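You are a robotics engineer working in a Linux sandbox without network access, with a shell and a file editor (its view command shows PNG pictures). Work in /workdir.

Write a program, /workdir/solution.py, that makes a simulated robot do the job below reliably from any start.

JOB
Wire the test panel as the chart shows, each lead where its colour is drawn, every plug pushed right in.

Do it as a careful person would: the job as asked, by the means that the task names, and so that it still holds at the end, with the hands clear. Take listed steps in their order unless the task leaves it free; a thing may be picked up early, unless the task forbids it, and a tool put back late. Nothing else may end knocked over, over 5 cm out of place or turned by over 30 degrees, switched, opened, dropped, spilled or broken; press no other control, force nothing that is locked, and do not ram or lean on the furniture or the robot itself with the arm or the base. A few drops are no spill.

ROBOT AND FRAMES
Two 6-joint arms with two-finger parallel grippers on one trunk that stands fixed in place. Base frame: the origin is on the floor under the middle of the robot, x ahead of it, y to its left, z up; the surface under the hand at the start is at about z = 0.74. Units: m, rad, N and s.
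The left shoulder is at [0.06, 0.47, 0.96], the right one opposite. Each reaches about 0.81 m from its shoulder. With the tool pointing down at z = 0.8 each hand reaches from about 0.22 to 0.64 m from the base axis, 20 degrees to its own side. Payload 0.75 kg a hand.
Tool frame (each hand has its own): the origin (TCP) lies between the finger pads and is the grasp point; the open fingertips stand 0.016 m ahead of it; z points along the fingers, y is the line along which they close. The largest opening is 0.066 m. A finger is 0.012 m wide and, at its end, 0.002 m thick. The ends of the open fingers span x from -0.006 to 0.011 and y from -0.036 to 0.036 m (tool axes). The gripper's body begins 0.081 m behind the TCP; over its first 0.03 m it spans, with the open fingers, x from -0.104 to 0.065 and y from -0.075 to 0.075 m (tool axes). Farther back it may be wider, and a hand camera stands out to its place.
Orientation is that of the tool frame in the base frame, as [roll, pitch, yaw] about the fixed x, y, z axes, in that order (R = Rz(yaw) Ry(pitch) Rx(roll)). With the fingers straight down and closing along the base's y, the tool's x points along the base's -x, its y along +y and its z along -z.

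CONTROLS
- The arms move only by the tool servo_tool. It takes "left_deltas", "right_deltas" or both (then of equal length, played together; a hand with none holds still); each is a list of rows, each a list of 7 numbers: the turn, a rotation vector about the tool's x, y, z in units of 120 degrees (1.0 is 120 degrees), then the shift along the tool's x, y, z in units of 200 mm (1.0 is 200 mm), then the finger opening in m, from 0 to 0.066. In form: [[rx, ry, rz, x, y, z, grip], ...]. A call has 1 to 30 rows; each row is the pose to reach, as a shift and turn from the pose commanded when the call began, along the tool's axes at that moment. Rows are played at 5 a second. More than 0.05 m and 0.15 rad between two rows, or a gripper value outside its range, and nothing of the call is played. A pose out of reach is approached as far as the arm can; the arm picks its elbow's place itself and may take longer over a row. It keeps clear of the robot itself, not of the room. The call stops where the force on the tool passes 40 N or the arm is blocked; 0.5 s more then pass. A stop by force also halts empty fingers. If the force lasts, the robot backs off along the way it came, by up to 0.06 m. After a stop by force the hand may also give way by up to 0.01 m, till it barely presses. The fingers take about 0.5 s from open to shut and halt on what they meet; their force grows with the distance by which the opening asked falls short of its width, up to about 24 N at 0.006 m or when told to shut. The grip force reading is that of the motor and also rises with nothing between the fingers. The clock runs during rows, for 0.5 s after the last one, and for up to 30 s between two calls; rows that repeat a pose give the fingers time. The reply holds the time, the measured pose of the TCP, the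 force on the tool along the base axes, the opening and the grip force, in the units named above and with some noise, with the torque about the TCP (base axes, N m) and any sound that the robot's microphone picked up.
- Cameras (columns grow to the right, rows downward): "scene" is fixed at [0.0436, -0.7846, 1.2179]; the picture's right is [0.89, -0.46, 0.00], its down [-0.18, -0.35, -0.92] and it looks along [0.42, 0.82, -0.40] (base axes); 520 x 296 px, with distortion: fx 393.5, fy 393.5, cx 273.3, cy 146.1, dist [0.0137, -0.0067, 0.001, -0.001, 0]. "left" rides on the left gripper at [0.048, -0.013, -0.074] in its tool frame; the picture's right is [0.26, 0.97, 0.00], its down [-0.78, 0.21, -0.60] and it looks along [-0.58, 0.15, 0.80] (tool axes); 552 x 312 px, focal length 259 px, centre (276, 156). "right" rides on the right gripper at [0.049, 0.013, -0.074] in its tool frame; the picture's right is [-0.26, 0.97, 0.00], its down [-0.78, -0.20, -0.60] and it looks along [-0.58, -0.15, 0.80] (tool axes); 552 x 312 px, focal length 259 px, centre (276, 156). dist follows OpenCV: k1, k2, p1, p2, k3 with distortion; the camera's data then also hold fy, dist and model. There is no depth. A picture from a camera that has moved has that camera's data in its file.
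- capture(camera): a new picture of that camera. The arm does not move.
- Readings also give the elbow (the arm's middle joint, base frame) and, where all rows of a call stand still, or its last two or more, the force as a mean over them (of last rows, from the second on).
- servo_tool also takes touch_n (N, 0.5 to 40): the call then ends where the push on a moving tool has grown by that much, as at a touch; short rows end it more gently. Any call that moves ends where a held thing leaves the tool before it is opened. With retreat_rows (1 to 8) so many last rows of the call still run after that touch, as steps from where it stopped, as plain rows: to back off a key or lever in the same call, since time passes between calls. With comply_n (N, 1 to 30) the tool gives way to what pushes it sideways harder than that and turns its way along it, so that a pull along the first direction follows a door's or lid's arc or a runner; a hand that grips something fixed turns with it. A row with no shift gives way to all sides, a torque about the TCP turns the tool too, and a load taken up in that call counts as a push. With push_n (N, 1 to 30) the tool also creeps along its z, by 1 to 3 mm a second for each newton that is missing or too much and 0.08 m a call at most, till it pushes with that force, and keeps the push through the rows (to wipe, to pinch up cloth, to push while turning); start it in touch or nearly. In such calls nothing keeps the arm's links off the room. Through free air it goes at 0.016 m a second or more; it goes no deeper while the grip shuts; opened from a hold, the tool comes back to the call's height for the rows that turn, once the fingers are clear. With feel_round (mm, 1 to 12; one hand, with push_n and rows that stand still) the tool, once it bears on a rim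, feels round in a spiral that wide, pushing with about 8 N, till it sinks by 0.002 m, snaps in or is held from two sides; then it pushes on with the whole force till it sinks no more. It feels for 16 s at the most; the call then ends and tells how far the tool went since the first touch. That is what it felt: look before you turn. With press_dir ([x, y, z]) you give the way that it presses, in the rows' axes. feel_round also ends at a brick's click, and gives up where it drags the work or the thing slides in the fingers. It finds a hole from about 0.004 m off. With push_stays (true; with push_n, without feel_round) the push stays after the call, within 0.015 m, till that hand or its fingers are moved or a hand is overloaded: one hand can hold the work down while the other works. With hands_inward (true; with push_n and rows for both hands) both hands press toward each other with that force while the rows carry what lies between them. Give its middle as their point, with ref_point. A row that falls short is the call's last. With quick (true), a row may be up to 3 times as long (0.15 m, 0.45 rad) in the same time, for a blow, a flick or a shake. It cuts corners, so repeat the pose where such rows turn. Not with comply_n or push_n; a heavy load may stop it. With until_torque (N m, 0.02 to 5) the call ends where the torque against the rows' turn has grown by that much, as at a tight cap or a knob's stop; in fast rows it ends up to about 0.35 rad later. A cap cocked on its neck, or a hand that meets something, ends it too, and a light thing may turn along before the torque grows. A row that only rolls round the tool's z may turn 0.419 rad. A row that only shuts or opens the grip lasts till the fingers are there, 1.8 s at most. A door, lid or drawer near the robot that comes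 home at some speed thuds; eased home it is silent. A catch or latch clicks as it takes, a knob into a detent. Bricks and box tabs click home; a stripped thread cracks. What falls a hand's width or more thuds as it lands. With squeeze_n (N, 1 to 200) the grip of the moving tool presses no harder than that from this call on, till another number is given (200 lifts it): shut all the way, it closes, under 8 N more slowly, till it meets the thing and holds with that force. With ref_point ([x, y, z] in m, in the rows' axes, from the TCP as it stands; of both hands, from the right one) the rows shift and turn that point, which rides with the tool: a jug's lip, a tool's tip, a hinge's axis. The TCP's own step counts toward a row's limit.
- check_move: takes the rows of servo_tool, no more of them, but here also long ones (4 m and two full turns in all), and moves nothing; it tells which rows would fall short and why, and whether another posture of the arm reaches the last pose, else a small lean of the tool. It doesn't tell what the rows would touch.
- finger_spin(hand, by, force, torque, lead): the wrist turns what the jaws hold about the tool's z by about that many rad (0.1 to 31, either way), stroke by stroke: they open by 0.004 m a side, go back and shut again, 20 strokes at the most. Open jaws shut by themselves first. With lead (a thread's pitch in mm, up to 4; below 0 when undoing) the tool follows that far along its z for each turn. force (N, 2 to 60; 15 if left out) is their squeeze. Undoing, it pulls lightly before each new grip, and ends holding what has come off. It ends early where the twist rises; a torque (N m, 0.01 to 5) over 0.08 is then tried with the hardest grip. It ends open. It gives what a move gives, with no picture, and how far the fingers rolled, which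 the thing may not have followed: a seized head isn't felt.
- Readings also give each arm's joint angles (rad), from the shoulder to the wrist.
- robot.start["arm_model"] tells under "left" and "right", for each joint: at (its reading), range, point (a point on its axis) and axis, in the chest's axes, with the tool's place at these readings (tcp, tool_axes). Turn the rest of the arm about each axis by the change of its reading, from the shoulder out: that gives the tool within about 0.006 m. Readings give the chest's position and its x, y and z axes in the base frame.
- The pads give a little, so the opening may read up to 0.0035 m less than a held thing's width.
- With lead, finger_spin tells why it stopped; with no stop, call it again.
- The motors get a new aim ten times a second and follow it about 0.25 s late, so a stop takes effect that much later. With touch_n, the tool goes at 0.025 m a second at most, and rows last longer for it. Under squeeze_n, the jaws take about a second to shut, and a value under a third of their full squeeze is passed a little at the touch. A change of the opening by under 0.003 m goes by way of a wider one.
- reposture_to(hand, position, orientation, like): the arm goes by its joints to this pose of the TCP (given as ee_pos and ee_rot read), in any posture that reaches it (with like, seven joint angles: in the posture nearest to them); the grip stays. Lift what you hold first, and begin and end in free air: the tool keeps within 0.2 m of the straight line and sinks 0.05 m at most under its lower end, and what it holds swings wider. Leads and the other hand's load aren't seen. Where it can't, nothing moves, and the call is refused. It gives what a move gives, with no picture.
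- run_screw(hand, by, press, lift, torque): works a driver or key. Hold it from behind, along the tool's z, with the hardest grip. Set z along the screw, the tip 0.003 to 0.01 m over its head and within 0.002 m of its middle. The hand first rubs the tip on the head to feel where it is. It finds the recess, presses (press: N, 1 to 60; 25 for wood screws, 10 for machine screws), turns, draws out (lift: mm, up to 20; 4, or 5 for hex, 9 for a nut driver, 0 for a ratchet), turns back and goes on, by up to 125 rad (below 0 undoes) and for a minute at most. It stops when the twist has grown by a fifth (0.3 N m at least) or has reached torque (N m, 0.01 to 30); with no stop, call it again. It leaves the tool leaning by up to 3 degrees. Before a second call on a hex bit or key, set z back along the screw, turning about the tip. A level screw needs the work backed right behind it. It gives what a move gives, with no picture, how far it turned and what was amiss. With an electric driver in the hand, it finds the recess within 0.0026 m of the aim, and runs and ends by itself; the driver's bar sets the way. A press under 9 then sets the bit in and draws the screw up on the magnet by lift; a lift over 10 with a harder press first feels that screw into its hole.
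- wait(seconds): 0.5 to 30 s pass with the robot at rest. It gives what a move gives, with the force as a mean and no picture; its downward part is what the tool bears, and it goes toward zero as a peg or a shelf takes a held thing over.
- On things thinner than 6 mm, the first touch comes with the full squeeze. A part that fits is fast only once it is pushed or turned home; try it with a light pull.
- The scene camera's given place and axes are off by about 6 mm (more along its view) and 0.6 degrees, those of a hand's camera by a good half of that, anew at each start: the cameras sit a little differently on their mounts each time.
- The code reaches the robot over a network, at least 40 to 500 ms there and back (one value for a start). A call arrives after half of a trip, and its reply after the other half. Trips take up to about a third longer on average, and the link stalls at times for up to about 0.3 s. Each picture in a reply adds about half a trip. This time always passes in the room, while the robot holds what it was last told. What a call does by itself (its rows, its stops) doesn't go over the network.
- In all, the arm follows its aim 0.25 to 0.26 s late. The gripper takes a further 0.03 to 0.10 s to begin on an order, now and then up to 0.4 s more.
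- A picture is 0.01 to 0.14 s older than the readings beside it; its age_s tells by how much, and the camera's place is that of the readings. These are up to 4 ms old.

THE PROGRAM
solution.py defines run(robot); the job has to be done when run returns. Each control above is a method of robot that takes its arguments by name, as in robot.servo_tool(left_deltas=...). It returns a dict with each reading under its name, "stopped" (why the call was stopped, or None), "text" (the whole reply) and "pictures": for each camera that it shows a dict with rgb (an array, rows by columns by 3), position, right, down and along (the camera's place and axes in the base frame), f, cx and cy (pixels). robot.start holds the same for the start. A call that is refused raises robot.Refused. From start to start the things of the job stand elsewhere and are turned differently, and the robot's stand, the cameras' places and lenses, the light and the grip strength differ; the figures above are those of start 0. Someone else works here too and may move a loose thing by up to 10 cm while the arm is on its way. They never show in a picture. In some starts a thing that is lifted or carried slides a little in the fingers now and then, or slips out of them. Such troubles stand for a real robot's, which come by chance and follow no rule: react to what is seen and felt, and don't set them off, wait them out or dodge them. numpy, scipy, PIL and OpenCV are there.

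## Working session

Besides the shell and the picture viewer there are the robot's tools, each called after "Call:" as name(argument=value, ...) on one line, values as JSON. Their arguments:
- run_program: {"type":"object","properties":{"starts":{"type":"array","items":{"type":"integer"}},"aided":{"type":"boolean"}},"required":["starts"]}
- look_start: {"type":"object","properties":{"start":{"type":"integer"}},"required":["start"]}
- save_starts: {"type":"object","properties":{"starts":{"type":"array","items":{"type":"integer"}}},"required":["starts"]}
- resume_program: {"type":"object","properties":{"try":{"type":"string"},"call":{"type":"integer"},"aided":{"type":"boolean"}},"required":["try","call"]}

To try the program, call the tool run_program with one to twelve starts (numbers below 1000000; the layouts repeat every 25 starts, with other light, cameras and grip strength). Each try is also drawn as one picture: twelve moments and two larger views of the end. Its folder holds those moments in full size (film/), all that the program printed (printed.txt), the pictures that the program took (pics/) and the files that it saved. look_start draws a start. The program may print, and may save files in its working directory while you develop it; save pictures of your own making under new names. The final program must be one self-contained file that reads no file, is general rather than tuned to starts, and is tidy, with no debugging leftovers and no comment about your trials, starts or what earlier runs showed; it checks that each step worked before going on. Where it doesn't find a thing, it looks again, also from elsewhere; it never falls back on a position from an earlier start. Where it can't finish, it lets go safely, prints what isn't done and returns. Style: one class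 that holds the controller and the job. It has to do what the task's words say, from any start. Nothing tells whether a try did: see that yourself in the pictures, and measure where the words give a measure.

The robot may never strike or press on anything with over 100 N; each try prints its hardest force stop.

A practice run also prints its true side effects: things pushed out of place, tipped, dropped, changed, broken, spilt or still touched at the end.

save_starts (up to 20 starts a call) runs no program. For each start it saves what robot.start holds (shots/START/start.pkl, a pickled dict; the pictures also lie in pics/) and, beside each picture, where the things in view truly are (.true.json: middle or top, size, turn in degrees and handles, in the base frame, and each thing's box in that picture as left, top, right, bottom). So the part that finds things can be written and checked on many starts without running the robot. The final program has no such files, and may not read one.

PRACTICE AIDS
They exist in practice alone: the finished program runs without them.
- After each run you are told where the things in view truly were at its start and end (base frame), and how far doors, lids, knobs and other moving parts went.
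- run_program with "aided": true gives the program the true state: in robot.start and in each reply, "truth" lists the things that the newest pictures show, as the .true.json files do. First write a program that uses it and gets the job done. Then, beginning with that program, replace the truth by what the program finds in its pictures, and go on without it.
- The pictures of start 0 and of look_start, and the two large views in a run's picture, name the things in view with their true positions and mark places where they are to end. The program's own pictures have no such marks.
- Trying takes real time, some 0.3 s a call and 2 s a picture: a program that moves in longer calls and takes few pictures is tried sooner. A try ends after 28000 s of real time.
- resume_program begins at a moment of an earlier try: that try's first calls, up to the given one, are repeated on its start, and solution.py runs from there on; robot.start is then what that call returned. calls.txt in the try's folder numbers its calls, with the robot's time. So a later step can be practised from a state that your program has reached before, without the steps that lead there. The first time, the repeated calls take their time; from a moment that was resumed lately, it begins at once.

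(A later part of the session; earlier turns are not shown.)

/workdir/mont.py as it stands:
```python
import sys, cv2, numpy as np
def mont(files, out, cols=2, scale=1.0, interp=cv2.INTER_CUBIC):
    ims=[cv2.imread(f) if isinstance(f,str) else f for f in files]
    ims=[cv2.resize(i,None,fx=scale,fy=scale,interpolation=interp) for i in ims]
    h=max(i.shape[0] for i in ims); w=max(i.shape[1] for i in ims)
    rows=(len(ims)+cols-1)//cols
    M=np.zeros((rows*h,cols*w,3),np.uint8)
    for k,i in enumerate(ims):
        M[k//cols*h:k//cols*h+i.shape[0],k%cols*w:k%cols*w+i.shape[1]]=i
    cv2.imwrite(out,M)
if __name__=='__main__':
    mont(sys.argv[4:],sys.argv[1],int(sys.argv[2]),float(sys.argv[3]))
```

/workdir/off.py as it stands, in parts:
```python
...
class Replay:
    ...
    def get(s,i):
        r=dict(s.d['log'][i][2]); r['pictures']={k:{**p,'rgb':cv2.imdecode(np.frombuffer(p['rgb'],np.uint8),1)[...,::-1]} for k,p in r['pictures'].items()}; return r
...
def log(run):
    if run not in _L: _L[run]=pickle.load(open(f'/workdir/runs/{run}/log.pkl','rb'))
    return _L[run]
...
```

View /workdir/v/a.png

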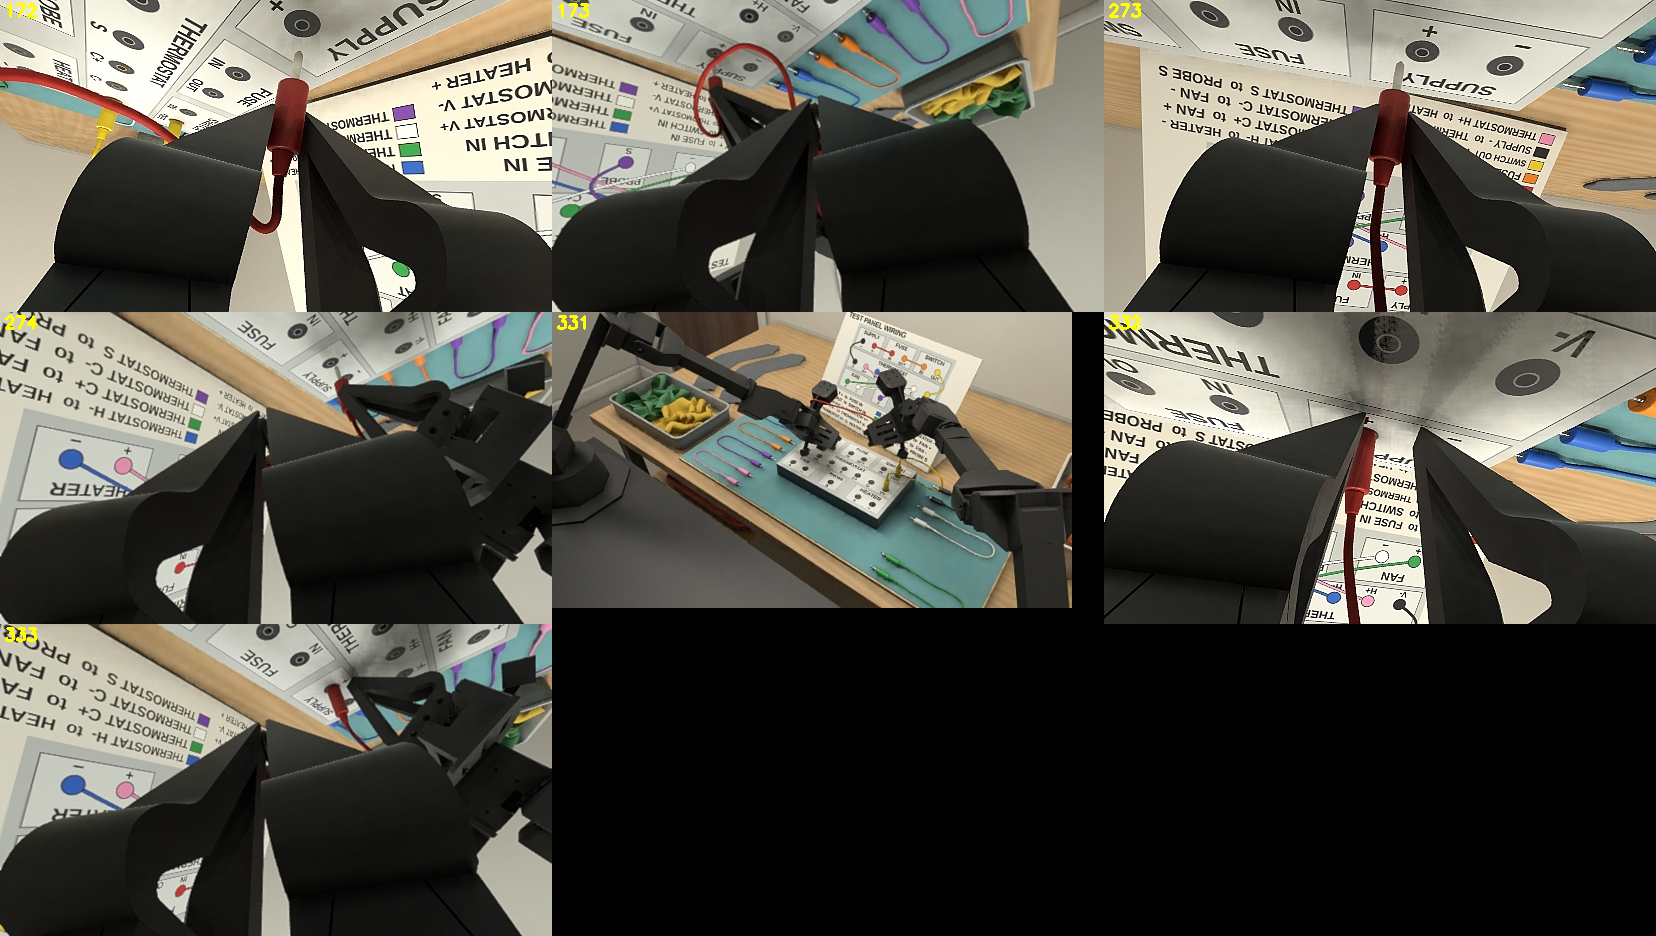

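```bash
cd /workdir && python lg.py 036_start21 140 345 fix,stock,glance,PLACES,share,found,MARK,plug,few,width | cut -c1-220; cat off.py; cat lg.py tr.py
```

```text
147 hold left [25.8 -0.2 33.1] 41.44 [0.6378] was [26 -0 30.2] 45.85 [0.5212] 5.758
155 in air []
157 in air [([0.373, -0.037, 0.94], [0.39, 0.28, 0.88], [0.96, 0.99])]
157 air grasp right 0.3935 85 [0.8694 -0.2947 -0.3967]
167 insert 1 left -65
170 hold left [25.7 -0.5 33.4] 40.54 [0.5921] was [25.8 -0.2 33.1] 41.44 [0.5921] 0.439
173 hold left [25.6 -0.5 33.4] 40.3 [0.6214] was [25.7 -0.5 33.4] 40.54 [0.6214] 0.08317
173 stereo [25.4 -0.4 34.4] 41.12 [0.5214 0.4152] moved [-0.247 0.1284 1.026]
177 hover [-0.1 -0.3 1.8] 0.5497 0.6909
178 dip [-0.0902 -1.204 -0.6762] [-3.3, 2.7, 7.1]
182 hold left [25.6 -0.4 33.7] 40.86 [0.6069] was [25.4 -0.4 34.4] 41.12 [0.6069] 0.4733
182 stereo [25.6 -0.4 34] 41.55 [0.5233 0.377] moved [0.1503 -0.028 -0.3719]
186 hover [0.4 -0.7 4] 0.6766 0.6909
187 dip [-0.3499 0.063 -1.259] [-8.6, 4.5, 5.3]
191 hold left [25.7 -0.5 33.6] 40.85 [0.6084] was [25.6 -0.4 34] 41.55 [0.6084] 0.1088
191 stereo [25.6 -0.5 34] 41.47 [0.5116 0.4286] moved [-0.0056 -0.1029 -0.0201]
194 hover [1.8 -0.7 5.1] 0.5095 0.6273
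195 dip [0.1533 0.7036 -1.492] [-7.3, 3.1, 5.7]
199 hold left [25.7 -0.5 33.4] 40.76 [0.6163] was [25.6 -0.5 34] 41.47 [0.6163] 0.2296
199 stereo [25.6 -0.4 34] 41.8 [0.4544 0.3469] moved [0.0129 0.0368 0.0614]
205 hover [1.7 -0.2 6.8] 0.5867 0.8182
206 dip [0.2297 0.6406 -0.91] [-2.5, 1.5, 5.3]
210 hold left [25.7 -0.4 33.5] 41.08 [0.6167] was [25.6 -0.4 34] 41.8 [0.6167] 0.1067
210 stereo [25.6 -0.3 34.1] 41.61 [0.5054 0.4274] moved [-0.0202 0.122 0.0314]
213 hover [1.3 -0.8 6.5] 0.5944 0.6273
214 dip [0.7347 -0.4818 -0.5523] [-3.3, 2.5, 5.9]
218 hold left [25.7 -0.5 33.5] 40.87 [0.6144] was [25.6 -0.3 34.1] 41.61 [0.6144] 0.1713
218 stereo [25.5 -0.4 34.1] 41.25 [0.5402 0.3922] moved [-0.0104 -0.1195 0.0233]
222 hover [2.2 -1.3 4.9] 0.2738 0.6909
223 dip [1.345 -0.6202 -0.347] [-4.9, 3.0, 9.5]
227 hold left [25.7 -0.5 33.5] 40.8 [0.6305] was [25.5 -0.4 34.1] 41.25 [0.6305] 0.3015
227 stereo [25.6 -0.5 34] 41.41 [0.524 0.4246] moved [0.0166 -0.0279 -0.0902]
233 hover [0.7 -0.4 4.1] 0.7972 0.8182
234 dip [0.0422 -0.0069 -1.08] [-8.1, 4.2, 5.8]
238 hold left [25.8 -0.6 33.1] 40.5 [0.6439] was [25.6 -0.5 34] 41.41 [0.6083] 0.4068
238 stereo [25.6 -0.4 34] 41.53 [0.467 0.4033] moved [0.0235 0.0397 -0.0247]
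243 hover [0.4 -1.3 5.6] 0.607 0.7545
244 dip [-0.8386 -0.5665 -0.2525] [-6.8, 3.7, 5.7]
245 TROUBLE a plug did not go into its socket
256 in air []
258 in air []
260 in air [([0.444, 0.033, 0.946], [0.05, -0.53, 0.85], [0.0, 1.02, 0.89])]
260 air grasp left 0.872 44 [0.7115 0.2762 -0.6461]
268 hold left [22.5 -0.4 31.4] 42.57 [0.537] was [23.7 0 30.7] 43.2 [0.537] 2.173
268 insert 1 left -5
271 hold left [21.9 -0.6 32.2] 40.65 [0.5652] was [22.5 -0.4 31.4] 42.57 [0.5652] 0.835
274 hold left [22 -0.5 32] 40.4 [0.5922] was [21.9 -0.6 32.2] 40.65 [0.5922] 0.1055
274 stereo [20.9 -0.1 33.6] 38.92 [0.3833 0.525] moved [-1.07 0.4841 1.376]
286 hover [-4.2 -6.9 2.9] 7.946 1.2
287 dip [-6.8 -7.3 -0.6] [-5.9, 2.7, 3.0]
291 hold left [21.6 -0.4 32.5] 39.89 [0.5517] was [20.9 -0.1 33.6] 38.92 [0.5517] 1.144
291 stereo [21.4 -0.4 32.9] 40.09 [0.4819 0.4034] moved [0.5248 -0.2926 -0.664]
303 hover [-4 -8.1 3] 8.783 1.2
304 dip [-6.3 -9.1 -0.1] [-3.2, -1.0, 4.0]
308 hold left [21.9 -0.5 32.1] 40.68 [0.5459] was [21.4 -0.4 32.9] 40.09 [0.5459] 0.7976
308 stereo [20.8 -0.1 33.4] 38.64 [0.4417 0.5157] moved [-0.5671 0.2982 0.4737]
320 hover [-0.5 -2.2 2.4] 1.982 1.2
321 dip [-0.6 0.3 -3.5] [-2.5, -1.9, -0.1]
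323 hold left [21.6 -0.2 32.4] 39.65 [0.5568] was [20.8 -0.1 33.4] 38.64 [0.5568] 1.255
323 push 0 [0.4 -0.1 -7.6] [-1.5, -3.2, 3.3]
325 hold left [20 0 33.7] 35.82 [0.4646] was [20.8 -0.1 33.4] 38.64 [0.4196] 1.77
325 push 3 [0.3 -0.1 -10.9] [-4.4, -2.2, 9.3]
326 REPLY heard: snap
326 push 7 [0.4 -0.4 -15.7] [-6.1, -0.8, 14.2]
327 push 11 [0.1 -0.3 -15.6] [2.3, -8.6, 7.2]
330 REPLY stopped in row 3 (left hand): the force on the tool passed its limit at 40 N (the readings are from after the stop); the commanded pose is now the measured one
330 TROUBLE an arm did not get to its goal
334 REPLY stopped in row 3 (left hand): the force on the tool passed its limit at 40 N (the readings are from after the stop); the commanded pose is now the measured one
334 an arm did not get to its goal
335 REPLY stopped in row 7 (left hand): the force on the tool passed its limit at 40 N (the readings are from after the stop); the commanded pose is now the measured one
335 TROUBLE an arm did not get to its goal
"""offline replay of a logged try with the present code"""
import pickle, sys, numpy as np, cv2, base64
class Done(Exception): pass
class Replay:
    offline=True
    class Refused(Exception): pass
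    def __init__(s, run, at=None):
        s.d=pickle.load(open(f'/workdir/runs/{run}/log.pkl','rb')); s.start=s.d['start']; s.i=0 if at is None else at-s.d['first']
    def get(s,i):
        r=dict(s.d['log'][i][2]); r['pictures']={k:{**p,'rgb':cv2.imdecode(np.frombuffer(p['rgb'],np.uint8),1)[...,::-1]} for k,p in r['pictures'].items()}; return r
    def __getattr__(s,name):
        def f(**a):
            if s.i>=len(s.d['log']): raise Done('end')
            n,b,r=s.d['log'][s.i]
            if n!=name: raise Done(f'diverged at {s.i+s.d["first"]+1}: {name} vs {n}')
            s.i+=1
            if isinstance(r,tuple): raise s.Refused(*r)
            return s.get(s.i-1)
        return f
def load(run, at=None, exp=None):
    G={}; exec(compile(open('/workdir/wiring.py').read(),'wiring.py','exec'),G); exec(compile(open('/workdir/dev/harness.py').read(),'dev/harness.py','exec'),G)
    exec(compile(open('/workdir/dev/lib1.py').read(),'dev/lib1.py','exec'),G)
    if exp: exec(compile(open(f'/workdir/dev/{exp}.py').read(),f'dev/{exp}.py','exec'),G)
    r=Replay(run,at); d=G['Dev'](r)
    if at is not None and at in r.d['states']:
        d.load(base64.b64encode(r.d['states'][at]))
        j=r.i-1
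        while j>=0 and (r.d['log'][j][0]=='capture' or isinstance(r.d['log'][j][2],tuple)): j-=1
        if j>=0: d.reply=r.get(j)
    elif r.d['blob']: d.load(r.d['blob'])
    return d,G

from types import SimpleNamespace
from mont import mont
_L={}
def log(run):
    if run not in _L: _L[run]=pickle.load(open(f'/workdir/runs/{run}/log.pkl','rb'))
    return _L[run]
def pic(run,n):
    L=log(run); p=list(L['log'][n-1-L['first']][2]['pictures'].values())[0]
    return cv2.imdecode(np.frombuffer(p['rgb'],np.uint8),1)
def captures(run):
    L=log(run); return [(i+1+L['first'],e[1]['camera']) for i,e in enumerate(L['log']) if e[0]=='capture']
def view(run,n,d=None):
    v=SimpleNamespace(**log(run)['meta'][n]); v.rgb=np.ascontiguousarray(pic(run,n)[...,::-1],dtype=np.float32); v.grey=v.rgb.mean(2); v.smooth=cv2.GaussianBlur(v.rgb,(0,0),0.7); v.number=n; v.misfit=None
    if d: v.fingers=d.finger_mask(v).astype(np.float32)
    return v
def show(run,ns,cols=3,scale=1.0,out='/workdir/v/a.png'):
    ims=[]
    for n in ns:
        im=pic(run,n).copy(); cv2.putText(im,str(n),(4,16),0,0.55,(0,255,255),2); ims.append(im)
    mont(ims,out,cols,scale)
def draw_plug(d,v,p,half=None,scale=4,gamma=1.0):
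    uv,n,w=d.outline(v,p.tip,p.axis); c=d.project(v,p.tip+0.026*p.axis)
    half=half or int(0.034*v.f/np.linalg.norm(p.tip-v.position))
    M=np.array([[scale,0,(half-c[0])*scale],[0,scale,(half-c[1])*scale]]); s=2*half*scale
    im=cv2.warpAffine((255*(v.rgb[...,::-1]/255)**gamma).astype(np.uint8),M,(s,s),flags=cv2.INTER_CUBIC)
    for q,k in zip(uv,w): cv2.circle(im,tuple(np.round(M@np.r_[q,1]).astype(int).tolist()),2,(255,0,255) if k>0 else (0,255,255),-1)
    cv2.circle(im,tuple(np.round(M@np.r_[d.project(v,p.tip),1]).astype(int).tolist()),2,(0,0,255),-1)
    return im
if __name__=='__main__':
    run=sys.argv[1]
    if len(sys.argv)==2: print(captures(run))
    else:
        ns=[]
        for a in sys.argv[4:]:
            if '-' in a:
                lo,hi=map(int,a.split('-')); ns+=[n for n,c in captures(run) if lo<=n<=hi]
            else: ns.append(int(a))
        show(run,ns,int(sys.argv[2]),float(sys.argv[3]))
"""lg.py RUN [from to] [all]: the log, shortened"""
import sys,re
run=sys.argv[1]; lo=int(sys.argv[2]) if len(sys.argv)>2 else 0; hi=int(sys.argv[3]) if len(sys.argv)>3 else 10**9
skip=sys.argv[4].split(',') if len(sys.argv)>4 else ['fix','stock','glance']
import os
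f=f'/workdir/runs/{run}/notes.txt'
for l in open(f if os.path.exists(f) else f'/workdir/runs/{run}/printed.txt'):
    w=l.split()
    if len(w)>3 and w[0].isdigit():
        if not lo<=int(w[0])<=hi or w[3] in skip: continue
        l=re.sub(r'( \| )?stops so far: \d+, the hardest at \d+ N','',l)
        if l.split()[3:]==['REPLY']: continue
        l=l.replace('out of reach, approached as far as the arm can','SHORT')
        l=' '.join(w[:1]+l.split()[3:])
    print(l.rstrip()[:190])
"""tr.py RUN colour from to: true plug centres at the captures"""
import off, sys, numpy as np
L=off.log(sys.argv[1])
for n in range(int(sys.argv[3]),min(int(sys.argv[4]),len(L['log'])+L['first'])+1):
    e=L['log'][n-1-L['first']]
    if e[0]=='capture': print(n,e[1]['camera'],[(x.get('centre'), x.get('tilt')) for x in (e[2].get('truth') or []) if sys.argv[2]+' test plug' in str(x)])
```

```bash
cd /workdir && cat > t.py <<'E'
import off, numpy as np
L=off.log('036_start21')
for n in list(range(269,290))+list(range(318,336)):
    e=L['log'][n-1-L['first']]
    if e[0]=='capture': continue
    r=e[2]
    print(n,len(e[1].get('left_deltas',[])),r['left_ee_pos'],r['left_ft_force'],r['left_torque'],r['left_joint angles'],'| R',r['right_ee_pos'],r['right_ft_force'],r['stopped'] and 'STOP')
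print(L['start']['arm_model']['left']['range'])
print(L['log'][329][2]['text'][:1500])
E
python t.py; python off.py 036_start21 1 2.5 331
```

```text
269 18 [0.3692, 0.0704, 0.9317] [15.5, -25.5, -20.0] [1.86, 0.52, 0.33] [0.916, 0.208, 0.0, 1.92, -0.031, 0.305, 0.021] | R [0.3528, -0.0277, 0.992] [-1.5, 13.7, 14.4] None
270 15 [0.5299, 0.1331, 0.8586] [2.5, -6.6, -3.0] [1.18, 0.4, 0.4] [0.766, 0.597, 0.0, 1.573, -0.934, 0.545, 1.326] | R [0.5238, 0.0144, 0.9086] [-2.8, 7.3, 7.6] None
272 2 [0.5317, 0.1337, 0.8448] [-4.1, 0.6, -2.2] [1.04, 0.27, 0.27] [0.757, 0.627, 0.0, 1.557, -0.895, 0.534, 1.316] | R [0.5283, 0.0093, 0.9052] [-2.0, 6.6, 5.7] None
275 2 [0.5361, 0.1359, 0.8407] [-4.8, 1.9, -2.3] [0.7, 0.28, 0.06] [0.747, 0.646, 0.0, 1.522, -0.831, 0.557, 1.272] | R [0.53, 0.007, 0.9041] [-0.6, 6.3, 6.1] None
276 1 [0.5359, 0.1357, 0.8404] [3.4, -6.9, -3.8] [1.17, 0.24, 0.23] [0.747, 0.646, 0.0, 1.522, -0.827, 0.557, 1.272] | R [0.53, 0.0069, 0.9038] [-2.0, 6.6, 6.7] None
277 1 [0.5358, 0.1357, 0.8403] [1.9, -7.1, -4.8] [1.18, 0.25, 0.25] [0.747, 0.646, 0.0, 1.522, -0.827, 0.557, 1.272] | R [0.53, 0.0068, 0.9036] [-2.1, 5.5, 6.4] None
278 1 [0.5355, 0.1347, 0.8394] [1.4, -3.9, -1.9] [0.85, 0.22, 0.04] [0.745, 0.648, 0.0, 1.525, -0.829, 0.546, 1.271] | R [0.5301, 0.0068, 0.9034] [-2.3, 6.0, 6.4] None
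279 1 [0.5353, 0.1352, 0.8389] [1.9, -6.2, -1.0] [0.93, 0.28, 0.17] [0.745, 0.648, 0.0, 1.525, -0.827, 0.548, 1.271] | R [0.5302, 0.0067, 0.9032] [-3.2, 5.5, 6.0] None
280 1 [0.5353, 0.1357, 0.838] [2.7, -6.3, -0.8] [1.01, 0.33, 0.29] [0.745, 0.648, 0.0, 1.525, -0.829, 0.548, 1.271] | R [0.5302, 0.0066, 0.9029] [-2.6, 5.1, 5.3] None
281 1 [0.5353, 0.1359, 0.8376] [2.2, -6.2, -0.1] [1.02, 0.34, 0.3] [0.745, 0.649, 0.0, 1.527, -0.829, 0.548, 1.271] | R [0.5301, 0.0065, 0.9027] [-3.2, 5.1, 5.1] None
282 1 [0.5354, 0.1365, 0.8373] [2.4, -5.3, -0.7] [0.97, 0.34, 0.16] [0.745, 0.649, 0.0, 1.527, -0.834, 0.548, 1.278] | R [0.5301, 0.0065, 0.9025] [-3.5, 5.3, 5.0] None
283 1 [0.5353, 0.1367, 0.8368] [2.2, -5.6, -1.3] [0.99, 0.32, 0.25] [0.745, 0.651, 0.0, 1.527, -0.836, 0.548, 1.279] | R [0.5301, 0.0064, 0.9023] [-2.6, 4.2, 5.7] None
284 1 [0.5357, 0.1368, 0.8366] [1.1, -6.1, -0.2] [1.06, 0.37, 0.32] [0.745, 0.651, 0.0, 1.529, -0.838, 0.548, 1.281] | R [0.53, 0.0062, 0.9018] [-2.6, 5.8, 5.4] None
285 1 [0.5361, 0.1367, 0.8367] [5.4, -8.8, -3.5] [1.18, 0.39, 0.33] [0.745, 0.651, 0.0, 1.529, -0.845, 0.546, 1.29] | R [0.53, 0.0062, 0.9016] [-3.9, 5.1, 6.0] None
286 1 [0.5354, 0.1362, 0.8364] [5.2, -9.3, -4.5] [1.29, 0.27, 0.27] [0.745, 0.651, 0.0, 1.529, -0.84, 0.543, 1.29] | R [0.5299, 0.0062, 0.9015] [-3.7, 5.6, 6.3] None
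287 5 [0.5332, 0.1356, 0.833] [-5.9, 2.7, 3.0] [0.79, 0.2, 0.02] [0.75, 0.656, 0.0, 1.525, -0.834, 0.555, 1.292] | R [0.5312, 0.005, 0.9013] [-3.5, 3.9, 4.3] None
288 2 [0.5305, 0.1338, 0.8358] [4.0, -6.6, -11.9] [0.9, 0.23, 0.05] [0.756, 0.653, 0.0, 1.518, -0.803, 0.574, 1.269] | R [0.5312, 0.0049, 0.9011] [-4.3, 4.5, 4.7] None
289 2 [0.532, 0.134, 0.8378] [11.1, -16.1, -11.7] [1.3, 0.42, 0.38] [0.752, 0.648, 0.0, 1.524, -0.805, 0.562, 1.264] | R [0.5303, 0.0059, 0.901] [-3.1, 5.8, 6.4] None
318 1 [0.5381, 0.1392, 0.8369] [2.0, -6.4, -5.0] [1.08, 0.2, 0.03] [0.737, 0.651, 0.0, 1.524, -0.824, 0.546, 1.279] | R [0.5285, 0.0077, 0.9002] [-3.0, 6.5, 5.6] None
319 1 [0.5396, 0.1413, 0.8364] [1.7, -6.7, -1.7] [1.27, 0.25, 0.29] [0.733, 0.653, 0.0, 1.525, -0.829, 0.545, 1.297] | R [0.5288, 0.0074, 0.9002] [-2.9, 6.0, 4.4] None
320 1 [0.5395, 0.1412, 0.8357] [1.9, -6.1, -0.1] [1.13, 0.32, 0.31] [0.731, 0.653, 0.0, 1.525, -0.829, 0.541, 1.295] | R [0.5288, 0.0074, 0.9001] [-3.4, 6.0, 4.0] None
321 5 [0.5397, 0.1436, 0.8299] [-2.5, -1.9, -0.1] [0.99, 0.23, 0.21] [0.73, 0.663, 0.0, 1.525, -0.833, 0.545, 1.314] | R [0.5297, 0.0068, 0.8998] [-2.5, 5.2, 4.9] None
322 2 [0.54, 0.1433, 0.8251] [-1.5, -3.2, 3.3] [0.92, 0.55, 0.23] [0.731, 0.674, 0.0, 1.531, -0.867, 0.531, 1.346] | R [0.5309, 0.0049, 0.8995] [-2.5, 3.9, 3.5] None
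324 2 [0.5399, 0.1436, 0.8219] [-4.4, -2.2, 9.3] [0.93, 0.46, 0.23] [0.73, 0.679, 0.0, 1.534, -0.876, 0.52, 1.36] | R [0.5309, 0.0046, 0.899] [-3.1, 4.1, 3.7] None
326 2 [0.5403, 0.1436, 0.8175] [-6.1, -0.8, 14.2] [0.48, 0.37, 0.11] [0.73, 0.688, 0.0, 1.534, -0.892, 0.518, 1.396] | R [0.5357, -0.0004, 0.8975] [-2.3, 3.9, 2.1] None
327 1 [0.5402, 0.1437, 0.8176] [2.3, -8.6, 7.2] [0.78, 0.26, 0.26] [0.728, 0.686, 0.0, 1.536, -0.881, 0.515, 1.382] | R [0.5357, -0.0006, 0.8971] [-3.7, 4.5, 2.8] None
328 1 [0.5399, 0.1438, 0.8178] [7.7, -10.1, -12.9] [0.67, 0.18, 0.12] [0.728, 0.686, 0.0, 1.534, -0.878, 0.518, 1.396] | R [0.5357, -0.0007, 0.897] [-2.7, 4.8, 3.5] None
329 1 [0.5398, 0.145, 0.8182] [6.9, -9.2, -8.5] [0.69, 0.34, 0.18] [0.728, 0.686, 0.0, 1.532, -0.878, 0.525, 1.4] | R [0.5352, -0.0004, 0.8966] [-3.3, 4.1, 1.9] None
330 3 [0.5219, 0.1533, 0.8127] [-0.8, 0.1, -1.4] [0.24, 0.25, 0.18] [0.745, 0.661, 0.0, 1.583, -0.862, 0.562, 1.4] | R [0.5266, 0.008, 0.896] [-5.1, -2.7, -0.4] STOP
334 3 [0.5162, 0.1643, 0.8137] [3.1, -2.8, -0.5] [0.32, 0.25, 0.21] [0.74, 0.646, 0.0, 1.595, -0.803, 0.606, 1.367] | R [0.5199, 0.0145, 0.8964] [0.4, 1.6, -0.3] STOP
335 26 [0.5156, 0.1794, 0.8552] [1.1, -2.2, -0.4] [0.26, 0.15, 0.12] [0.726, 0.579, 0.0, 1.529, -0.637, 0.794, 1.19] | R [0.4791, 0.0513, 0.9317] [1.9, 3.4, 3.1] STOP
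[[-3.05433, 3.05433], [-1.81514, 1.22173], [0.0, 0.0], [0.03491, 3.10669], [-3.05433, 3.05433], [-1.8326, 2.19911], [-3.05433, 3.05433]]
t: 540.3
left_ee_pos: [0.5219, 0.1533, 0.8127]
left_ee_rot: [3.136, 0.644, 3.124]
left_ft_force: [-0.8, 0.1, -1.4]
left_torque: [0.24, 0.25, 0.18]
left_width: 0.0218
left_gripper_force: 0.0
left_joint angles: [0.745, 0.661, 0.0, 1.583, -0.862, 0.562, 1.4]
left_elbow: [0.2322, 0.3132, 1.1557]
right_ee_pos: [0.5266, 0.008, 0.896]
right_ee_rot: [-3.086, 0.712, -1.955]
right_ft_force: [-5.1, -2.7, -0.4]
right_torque: [0.1, -0.11, -0.06]
right_width: 0.0026
right_gripper_force: 33.2
right_joint angles: [0.726, 0.794, 0.0, 1.051, 0.403, 0.66, -0.681]
right_elbow: [0.2498, -0.3017, 1.1292]
left joints allow a turn about the tool's z of: [4.363, -1.571]
chest position: [0.0001, 0.0, 0.9599]
chest axes: [[1.0, 0.0, -0.0001], [0.0, 1.0, 0.0], [0.0001, 0.0, 1.0]]
stops so far: 1, the hardest at 40 N
stopped in row 3 (left hand): the force on the tool passed its limit at 40 N (the readings are from after the stop); the commanded pose is now the measured one
```

View /workdir/v/a.png

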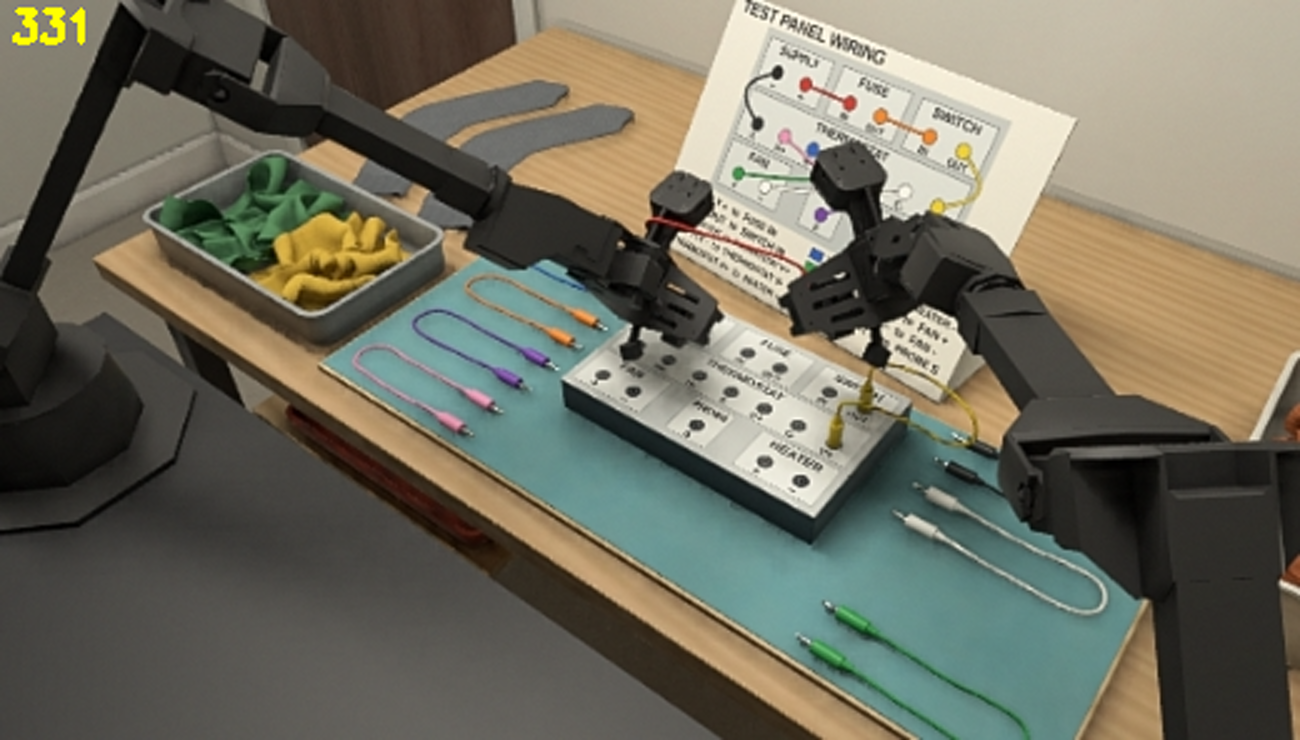

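```bash
cd /workdir && grep -l feel_round dev/* | head; grep -h "feel_round" dev/*.py | cut -c1-200 | head; grep -l "feel_round" runs/*/calls.txt | head -20; for r in runs/03[3-6]*; do echo $r; python lg.py $(basename $r) 0 9999 none | grep -E " (insert|dip|push|TROUBLE) " | sed -E 's/\] \[.*//' | tr '\n' ';' | cut -c1-1500; echo; done
```

```text
dev/e15.py
dev/e16.py
dev/lib1.py
    d.play(arm, [arm.command]*3, push_n=14, press_dir=[float(v) for v in down], feel_round=3)
        d.play(arm, [arm.command]*3, push_n=14, press_dir=[float(v) for v in down], feel_round=4)
    r = d.call('servo_tool', **{arm.name+'_deltas': [[0.0]*7]*2}, push_n=push, press_dir=[float(v) for v in arm.command[1].T@way], feel_round=radius)
runs/033_start0

runs/034_start0
67 TROUBLE the fingers did not get round a plug;87 TROUBLE the fingers did not get round a plug;

runs/034_start2
64 TROUBLE the fingers did not get round a plug;82 TROUBLE the fingers did not get round a plug;

runs/034_start21
64 TROUBLE the fingers did not get round a plug;97 TROUBLE the fingers did not get round a plug;

runs/034_start8
66 TROUBLE the fingers did not get round a plug;84 TROUBLE the fingers did not get round a plug;

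runs/035_start0
80 TROUBLE a plug is not where it was seen;101 TROUBLE the fingers did not get round a plug;

runs/035_start2
75 TROUBLE a plug is not where it was seen;93 insert 5 left -30;103 dip [-0.5 0.5 -3.8;105 push 0 [0.2 -0.3 -8.7;107 push 3 [0.1 -0.3 -11.4;108 push 7 [0.7 0.3 -16.4;109 push 11 [0.6 0.4 -16.3;112 insert 12 right 5;121 dip [-0.9 -2.5 -6.1;123 push 0 [1.3 0.4 -7.3;125 push 3 [4.7 0.7 -6.6;133 dip [-0.8 -1.4 -4.9;135 push 0 [1.4 -1 -8.8;137 push 3 [1.5 -1.1 -10.7;139 push 7 [4.8 -0.2 -9.3;149 dip [0.4 -2.1 -6.2;151 push 0 [2.7 -0.9 -9.4;153 push 3 [3 -0.4 -9.3;155 push 7 [3.2 -0.3 -9.4;156 push 11 [3.1 -0.4 -9.6;157 push 14 [3.2 -0.4 -9.7;165 dip [0.7 -0.7 -4.7;167 push 0 [2 -0 -9.3;169 push 3 [2.3 0.4 -9.4;171 push 7 [2.6 0.5 -9.4;172 push 11 [2 0.4 -9.1;173 push 14 [2.1 0.6 -9.2;182 dip [-1.3 -1.5 -6;184 push 0 [1.6 -0.5 -9.3;186 push 3 [1.9 -0.2 -9.3;188 push 7 [2.7 0.6 -9.4;189 push 11 [2.7 0.6 -9.3;190 push 14 [2.7 1 -9.4;197 dip [-0.1 -1.9 -6;199 push 0 [2.3 -0.9 -9.2;201 push 3 [3.3 0.7 -9.4;203 push 7 [3.4 0.7 -9.4;204 push 11 [3.2 0.9 -9.4;205 push 14 [3 0.7 -9.6;213 dip [-1.6 -1.4 -6.6;215 push 0 [1.4 -0.3 -10;217 push 3 [1.6 -0.2 -10.5;219 push 7 [2.5 0.7 -10.5;220 push 11 [1.9 0.7 -10.7;221 push 14 [1.9 0.7 -10.7;229 dip [-0.5 -2.4 -6.6;231 push 0 [0.8 -0.2 -11.4;233 push 3 [0.9 -0.3 -12;235 push 7 [1.3 0.1 -12.1;236 push 11 [0.9 -0 -12;237 push 14 [1.1 0.3 -12.1;238 TROUBLE a plug did not go into its socket;

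runs/035_start21
82 insert 5 left -25;95 dip [-0 0.4 -3.7;97 push 0 [1.6 -0.7 -5.3;99 push 3 [1.5 -0.6 -9.5;101 push 7 [1.7 -0.7 -11;102 push 11 [0.5 0.1 -17.6;105 insert 12 right 15;113 dip [-1.5 -0.3 -3.5;115 push 0 [-0.5 0.3 -8.9;116 push 3 [-0.7 0.6 -14.2;117 push 7 [0.1 0.5 -15.8;118 push 11 [0.1 0.5 -15.8;167 TROUBLE a plug is not where it was seen;179 TROUBLE a plug is not where it was seen;

runs/035_start8
84 insert 5 right 55;92 dip [0.1 -0.3 -3.1;94 push 0 [-2 -2.3 -10.7;96 push 3 [1.9 1.6 -11;97 push 7 [1.6 1.4 -16.1;98 push 11 [1.4 1.3 -16.1;117 insert 12 right 55;126 dip [-0.1 -0.3 -2.2;141 dip [0.6 1.1 1.7;154 dip [-0.4 -0.4 -2.9;156 push 0 [-0.6 -0.6 -9.3;158 push 3 [-1.4 -1.3 -10.9;159 push 7 [-0.7 -0.6 -15;160 push 11 [0.1 -0.2 -17;196 insert 0 right 25;215 dip [1.05 1.288 0.1771;224 dip [0.1559 -0.0996 -0.0103;232 dip [-0.4425 0.1623 -0.3254;239 dip [0.5094 0.9555 0.3445;245 dip [-2.4 0.1 -2.1;254 dip [0.8989 -0.3261 0.7639;261 dip [0.4575 1.073 0.2346;267 dip [-0.4509 0.0297 0.0791;268 TROUBLE a plug did not go into its socket;273 TROUBLE the right arm cannot reach [0.38 0. 0.917];

runs/036_start0
80 insert 5 right 50;99 dip [-1.4 2.8 -0.1;109 dip [-0.5319 1.45 -0.0824;117 dip [-0.9 -0.1 -2.9;119 push 0 [1.5 1.4 -10.3;121 push 3 [1.6 1.4 -12;122 push 7 [0.7 1.1 -15.9;123 push 11 [0.2 0.9 -16.1;142 insert 12 right 10;150 dip [-0.6 0.2 -1.6;158 dip [-1 -0.2 -3;160 push 0 [-0.2 0.4 -9.3;162 push 3 [0.3 0.5 -13.6;163 push 7 [1.1 0.3 -15.3;164 push 11 [0.9 0.2 -15.3;189 TROUBLE an arm did not get to its goal;

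runs/036_start2
78 insert 5 left -30;89 dip [-0 0.5 -3.6;91 push 0 [-0.4 0.2 -9;93 push 3 [-0.4 0.1 -11.8;94 push 7 [0 -0.1 -16.6;95 push 11 [0 -0 -16.6;98 insert 12 right 15;105 dip [-1.4 -0.4 -3.1;107 push 0 [-0.6 0.1 -8.7;109 push 3 [-7.7 -1.2 -11.7;117 dip [-0.3 0.2 -1.7;124 dip [-1.8 0.1 -3.4;126 push 0 [-0.8 -0 -8.6;128 push 3 [0.1 0.1 -13.8;130 push 7 [0.1 0.1 -15.3;131 push 11 [-0.4 0.4 -15.1;132 push 14 [-0.4 0.4 -15.1;138 dip [-1 0.7 -3;140 push 0 [-1.5 -0.4 -8.4;141 push 3 [-1.6 -0.1 -13.9;142 push 7 [-0 0.6 -15.1;143 push 11 [-0.2 0.7 -15.1;177 insert 1 left -65;189 dip [-0.2 -0.1 -1.6;197 dip [-0.7462 -1.048 -0.5177;204 dip [-0 1.2 -4.4;206 push 0 [-0.2 0.2 -9.4;208 push 3 [0.1 0.2 -13.4;209 push 7 [0.2 0.9 -16.1;210 push 11 [0.3 0.9 -16.1;213 insert 2 right 30;228 dip [-0.166 1.028 0.4456;234 dip [0.7306 0.6827 -0.2126;247 dip [-1 0 -2.3;254 dip [0.3011 0.7685 -0.1128;262 dip [-1.423 0.065 -1.247;269 dip [-0.5 -0.1 -3.2;271 push 0 [0.1 0.1 -8.3;273 push 3 [0.4 0.1 -11.2;274 push 7 [0.4 0.6 -15.2;275 push 11 [0.2 0.7 -15.3;303 TROUBLE an arm did not get to its goal;

runs/036_start21
78 insert 5 left -25;90 dip [-0.8 0.5 -3.4;92 push 0 [0.7 -0.4 -7.5;94 push 3 [0.6 -0.4 -11.3;95 push 7 [0.8 -0.1 -16.5;96 push 11 [0.7 -0 -16.4;99 insert 12 right 15;109 dip [-1.1 -0.4 -3.1;111 push 0 [0.4 0.4 -9.1;113 push 3 [1.5 0.8 -11.5;114 push 7 [0.8 0.9 -15.4;115 push 11 [0.5 0.8 -15.5;167 insert 1 left -65;178 dip [-0.0902 -1.204 -0.6762;187 dip [-0.3499 0.063 -1.259;195 dip [0.1533 0.7036 -1.492;206 dip [0.2297 0.6406 -0.91;214 dip [0.7347 -0.4818 -0.5523;223 dip [1.345 -0.6202 -0.347;234 dip [0.0422 -0.0069 -1.08;244 dip [-0.8386 -0.5665 -0.2525;245 TROUBLE a plug did not go into its socket;268 insert 1 left -5;287 dip [-6.8 -7.3 -0.6;304 dip [-6.3 -9.1 -0.1;321 dip [-0.6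 0.3 -3.5;323 push 0 [0.4 -0.1 -7.6;325 push 3 [0.3 -0.1 -10.9;326 push 7 [0.4 -0.4 -15.7;327 push 11 [0.1 -0.3 -15.6;330 TROUBLE an arm did not get to its goal;335 TROUBLE an arm did not get to its goal;

runs/036_start8
77 TROUBLE the fingers missed a plug;96 insert 5 right 65;103 TROUBLE an arm did not get to its goal;124 insert 5 right 50;134 dip [-0.4 -0.3 -3.8;136 push 0 [-1.5 -1.5 -9.8;138 push 3 [0.6 0.4 -12.5;140 push 7 [0.8 1.1 -12.9;141 push 11 [0.9 1.2 -15.8;142 push 14 [-0.8 -0.5 -21.6;161 insert 12 right 10;169 dip [-0.9 0.1 -2.6;181 dip [-1 -0.1 -2.2;190 dip [-0.9 -0.3 -2.5;196 dip [-0.2 -0.1 -4;198 push 0 [-0.4 0.3 -9.2;199 push 3 [0.1 0.1 -13.3;200 push 7 [0.5 0.2 -14.9;201 push 11 [0.6 -0 -14.9;255 TROUBLE the fingers missed a plug;
```

```bash
cd /workdir && cat dev/e16.py | head -60; grep -il "felt\|feel" runs/*/printed.txt | head; grep -h -i "felt\|feel\|sank" runs/*/printed.txt | cut -c1-330 | head -20; cat dev/lib1.py
```

```text
MUTE = ('fix', 'hold')
def experiment(d):
    arm = d.arms['right']; k = 11; az = 10
    arm.held = stereo(d, arm, k)
    for off in ((2, 0), (-2, 0), (0, 2), (0, -2), (3.5, 0), (-3.5, 0), (0, 3.5), (0, -3.5), (2.5, 2.5), (-2.5, 2.5), (-2.5, -2.5), (2.5, -2.5)):
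        for h in (0.01, 0.005):
            p, R = d.over(arm, k, az, h); d.line(arm, p + np.r_[off, 0]*1e-3, R, speed=0.06)
            if h > 0.006: d.look(arm)
        stereo(d, arm, k, f'{off}')
        down = arm.command[1].T @ -UP; n = d.snaps; t = d.reply['t']
        d.play(arm, [arm.command]*3, push_n=14, press_dir=[float(v) for v in down], feel_round=4)
        h = stereo(d, arm, k, f'   {d.snaps > n} {d.reply["t"]-t:.0f}s')
        if d.snaps > n and (abs(d.angle_of(h)-44) > 4 or np.linalg.norm(h.tip-d.grasped(d.angle_of(h)).tip) > 0.006): regrip(d, arm, k, az)
        pull(d, arm); d.quiet = True; arm.held = stereo(d, arm, k); d.quiet = False
runs/030_start0/printed.txt
  81   191    56 REPLY the right tool went since the first touch: [-0.0023, -0.0003, -0.0157] | heard: snap | stopped in row 3 (right hand): it sank and bears again, or is held from two sides; the commanded pose is now the measured one
  80   196    23 REPLY the right tool went since the first touch: [-0.0003, 0.0019, -0.0117] | stopped in row 3 (right hand): it sank and bears again, or is held from two sides; the commanded pose is now the measured one
  85   204    48 felt 19 s ST tip [2.1 -3.1 -2.8] lean [2.7 1.5] in hand [16.9 -0.3 31.3] 47.6 [0.25 0.28] 1 1 [0.2, 0.0, 1.8] None

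cv2.setNumThreads(1)
def truth_held(d, arm):
    """true centre (mm, from the nearest socket's seated centre), yaw, tilt of the plug nearest the tool"""
    r = next((e[2] for e in d.log[::-1] if e[0] == 'capture'), {})
    th = r.get('truth') or []
    th = th.get('things', th) if isinstance(th, dict) else th
    p = d.tool(arm)[0]
    pl = [t for t in th if t['name'].endswith('plug')]
    if not pl: return None
    t = min(pl, key=lambda t: np.linalg.norm(np.array(t['centre']) - p))
    return t['centre'], t.get('yaw'), t.get('tilt')
def tell(d, arm, k, tag=''):
    v = d.look(arm); local = d.hand_view(v)
    old = arm.held; d.quiet = True
    try: d.check_hold(arm, v, 6)
    except Trouble as t: d.quiet = False; d.note(t)
    d.quiet = False
    h = arm.held; arm.held = old
    p, R = d.tool(arm); s = d.on_panel(SOCKETS[k])
    d.note(tag, 'tip', (1000*(p+R@h.tip-s)).round(1), 'mid', (1000*(p+R@(h.tip+MIDDLE*h.axis)-s)).round(1), 'in hand', (1000*h.tip).round(1), round(d.angle_of(h), 1), 'F' if v.fixed else 'nofix', d.reply[arm.name+'_ft_force'], truth_held(d, arm))
    return h
def hover(d, arm, k, az, heights=(0.012, 0.004, 0.003, 0.003)):
    for height in heights:
        d.line(arm, *d.over(arm, k, az, height), speed=0.08)
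        miss = d.sight_tip(arm, k)
        if height < 0.01 and np.linalg.norm(miss[:2]) < 0.0012: break
def stereo(d, arm, k, tag=''):
    other = next(a for a in d.arms.values() if a is not arm)
    v = d.look(arm); w = d.look(other); p, R = d.tool(arm); s = d.on_panel(SOCKETS[k])
    fit = d.fit_plug([v, w], p + R@arm.held.tip, R@arm.held.axis, np.diag([0.003]*3+[0.1]*3)**2)
    fit = d.fit_plug([v, w], fit.tip, fit.axis, np.diag([0.003]*3+[0.1]*3)**2)
    h = SimpleNamespace(tip=R.T@(fit.tip-p), axis=R.T@fit.axis)
    d.note(tag, 'ST tip', (1000*(fit.tip-s)).round(1), 'lean', np.degrees(fit.axis[:2]).round(1), 'in hand', (1000*h.tip).round(1), round(d.angle_of(h), 1), fit.support.round(2), int(v.fixed), int(w.fixed), d.reply[arm.name+'_ft_force'], truth_held(d, arm))
    return h
def regrip(d, arm, k, az, angle=45):
    d.set_grip(arm, CLEAR); arm.held = d.grasped(angle)
    for _ in range(2):
        d.line(arm, *d.over(arm, k, az, -PIN-0.0007), speed=0.05); d.look(arm)
    d.set_grip(arm, 0.0); arm.held = stereo(d, arm, k, 'regrip')
def pull(d, arm):
    d.line(arm, d.tool(arm)[0] + 0.032*UP, speed=0.04)
def est(d, arm, k, s=0.0):
    p, R = d.tool(arm); return (1000*(p+R@(arm.held.tip+s*arm.held.axis)-d.on_panel(SOCKETS[k]))).round(1)
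def feel(d, arm, share, push, radius):
    J = d.jacobian(arm, arm.q, PINCH)[:3]; way = unit(J @ (SOFTNESS*-J[2])); way = unit(share*way - (1-share)*UP)
    r = d.call('servo_tool', **{arm.name+'_deltas': [[0.0]*7]*2}, push_n=push, press_dir=[float(v) for v in arm.command[1].T@way], feel_round=radius)
    if not r['stopped']:
        up = [float(v) for v in arm.command[1].T@UP*0.02/0.2]
        r = d.call('servo_tool', **{arm.name+'_deltas': [[0.0]*3+up+[0.0]]}, touch_n=0.5)
    arm.command = d.reading(arm)
def probe(d, arm, poses):
    p0, R0 = arm.command
    rows = [[float(v) for v in np.r_[turn_of(R0.T @ r) / np.radians(120), R0.T @ (p - p0) / 0.2, arm.grip]] for p, r in poses]
    d.ncall += 1
    try: r = d.robot.check_move(**{arm.name + '_deltas': rows})
    except d.robot.Refused as e: d.log.append(('check_move', {}, e.args)); return 'REFUSED %s' % e
    d.log.append(('check_move', {'poses': poses}, {**r, 'pictures': {}}))
    return r['text']
def truths(d, colour):
    r = next((e[2] for e in d.log[::-1] if e[0] == 'capture'), {})
    th = r.get('truth') or []
    th = th.get('things', th) if isinstance(th, dict) else th
    return [(t['centre'], t.get('yaw'), t.get('tilt')) for t in th if t['name'].endswith('plug') and t['name'].startswith(colour)]
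```

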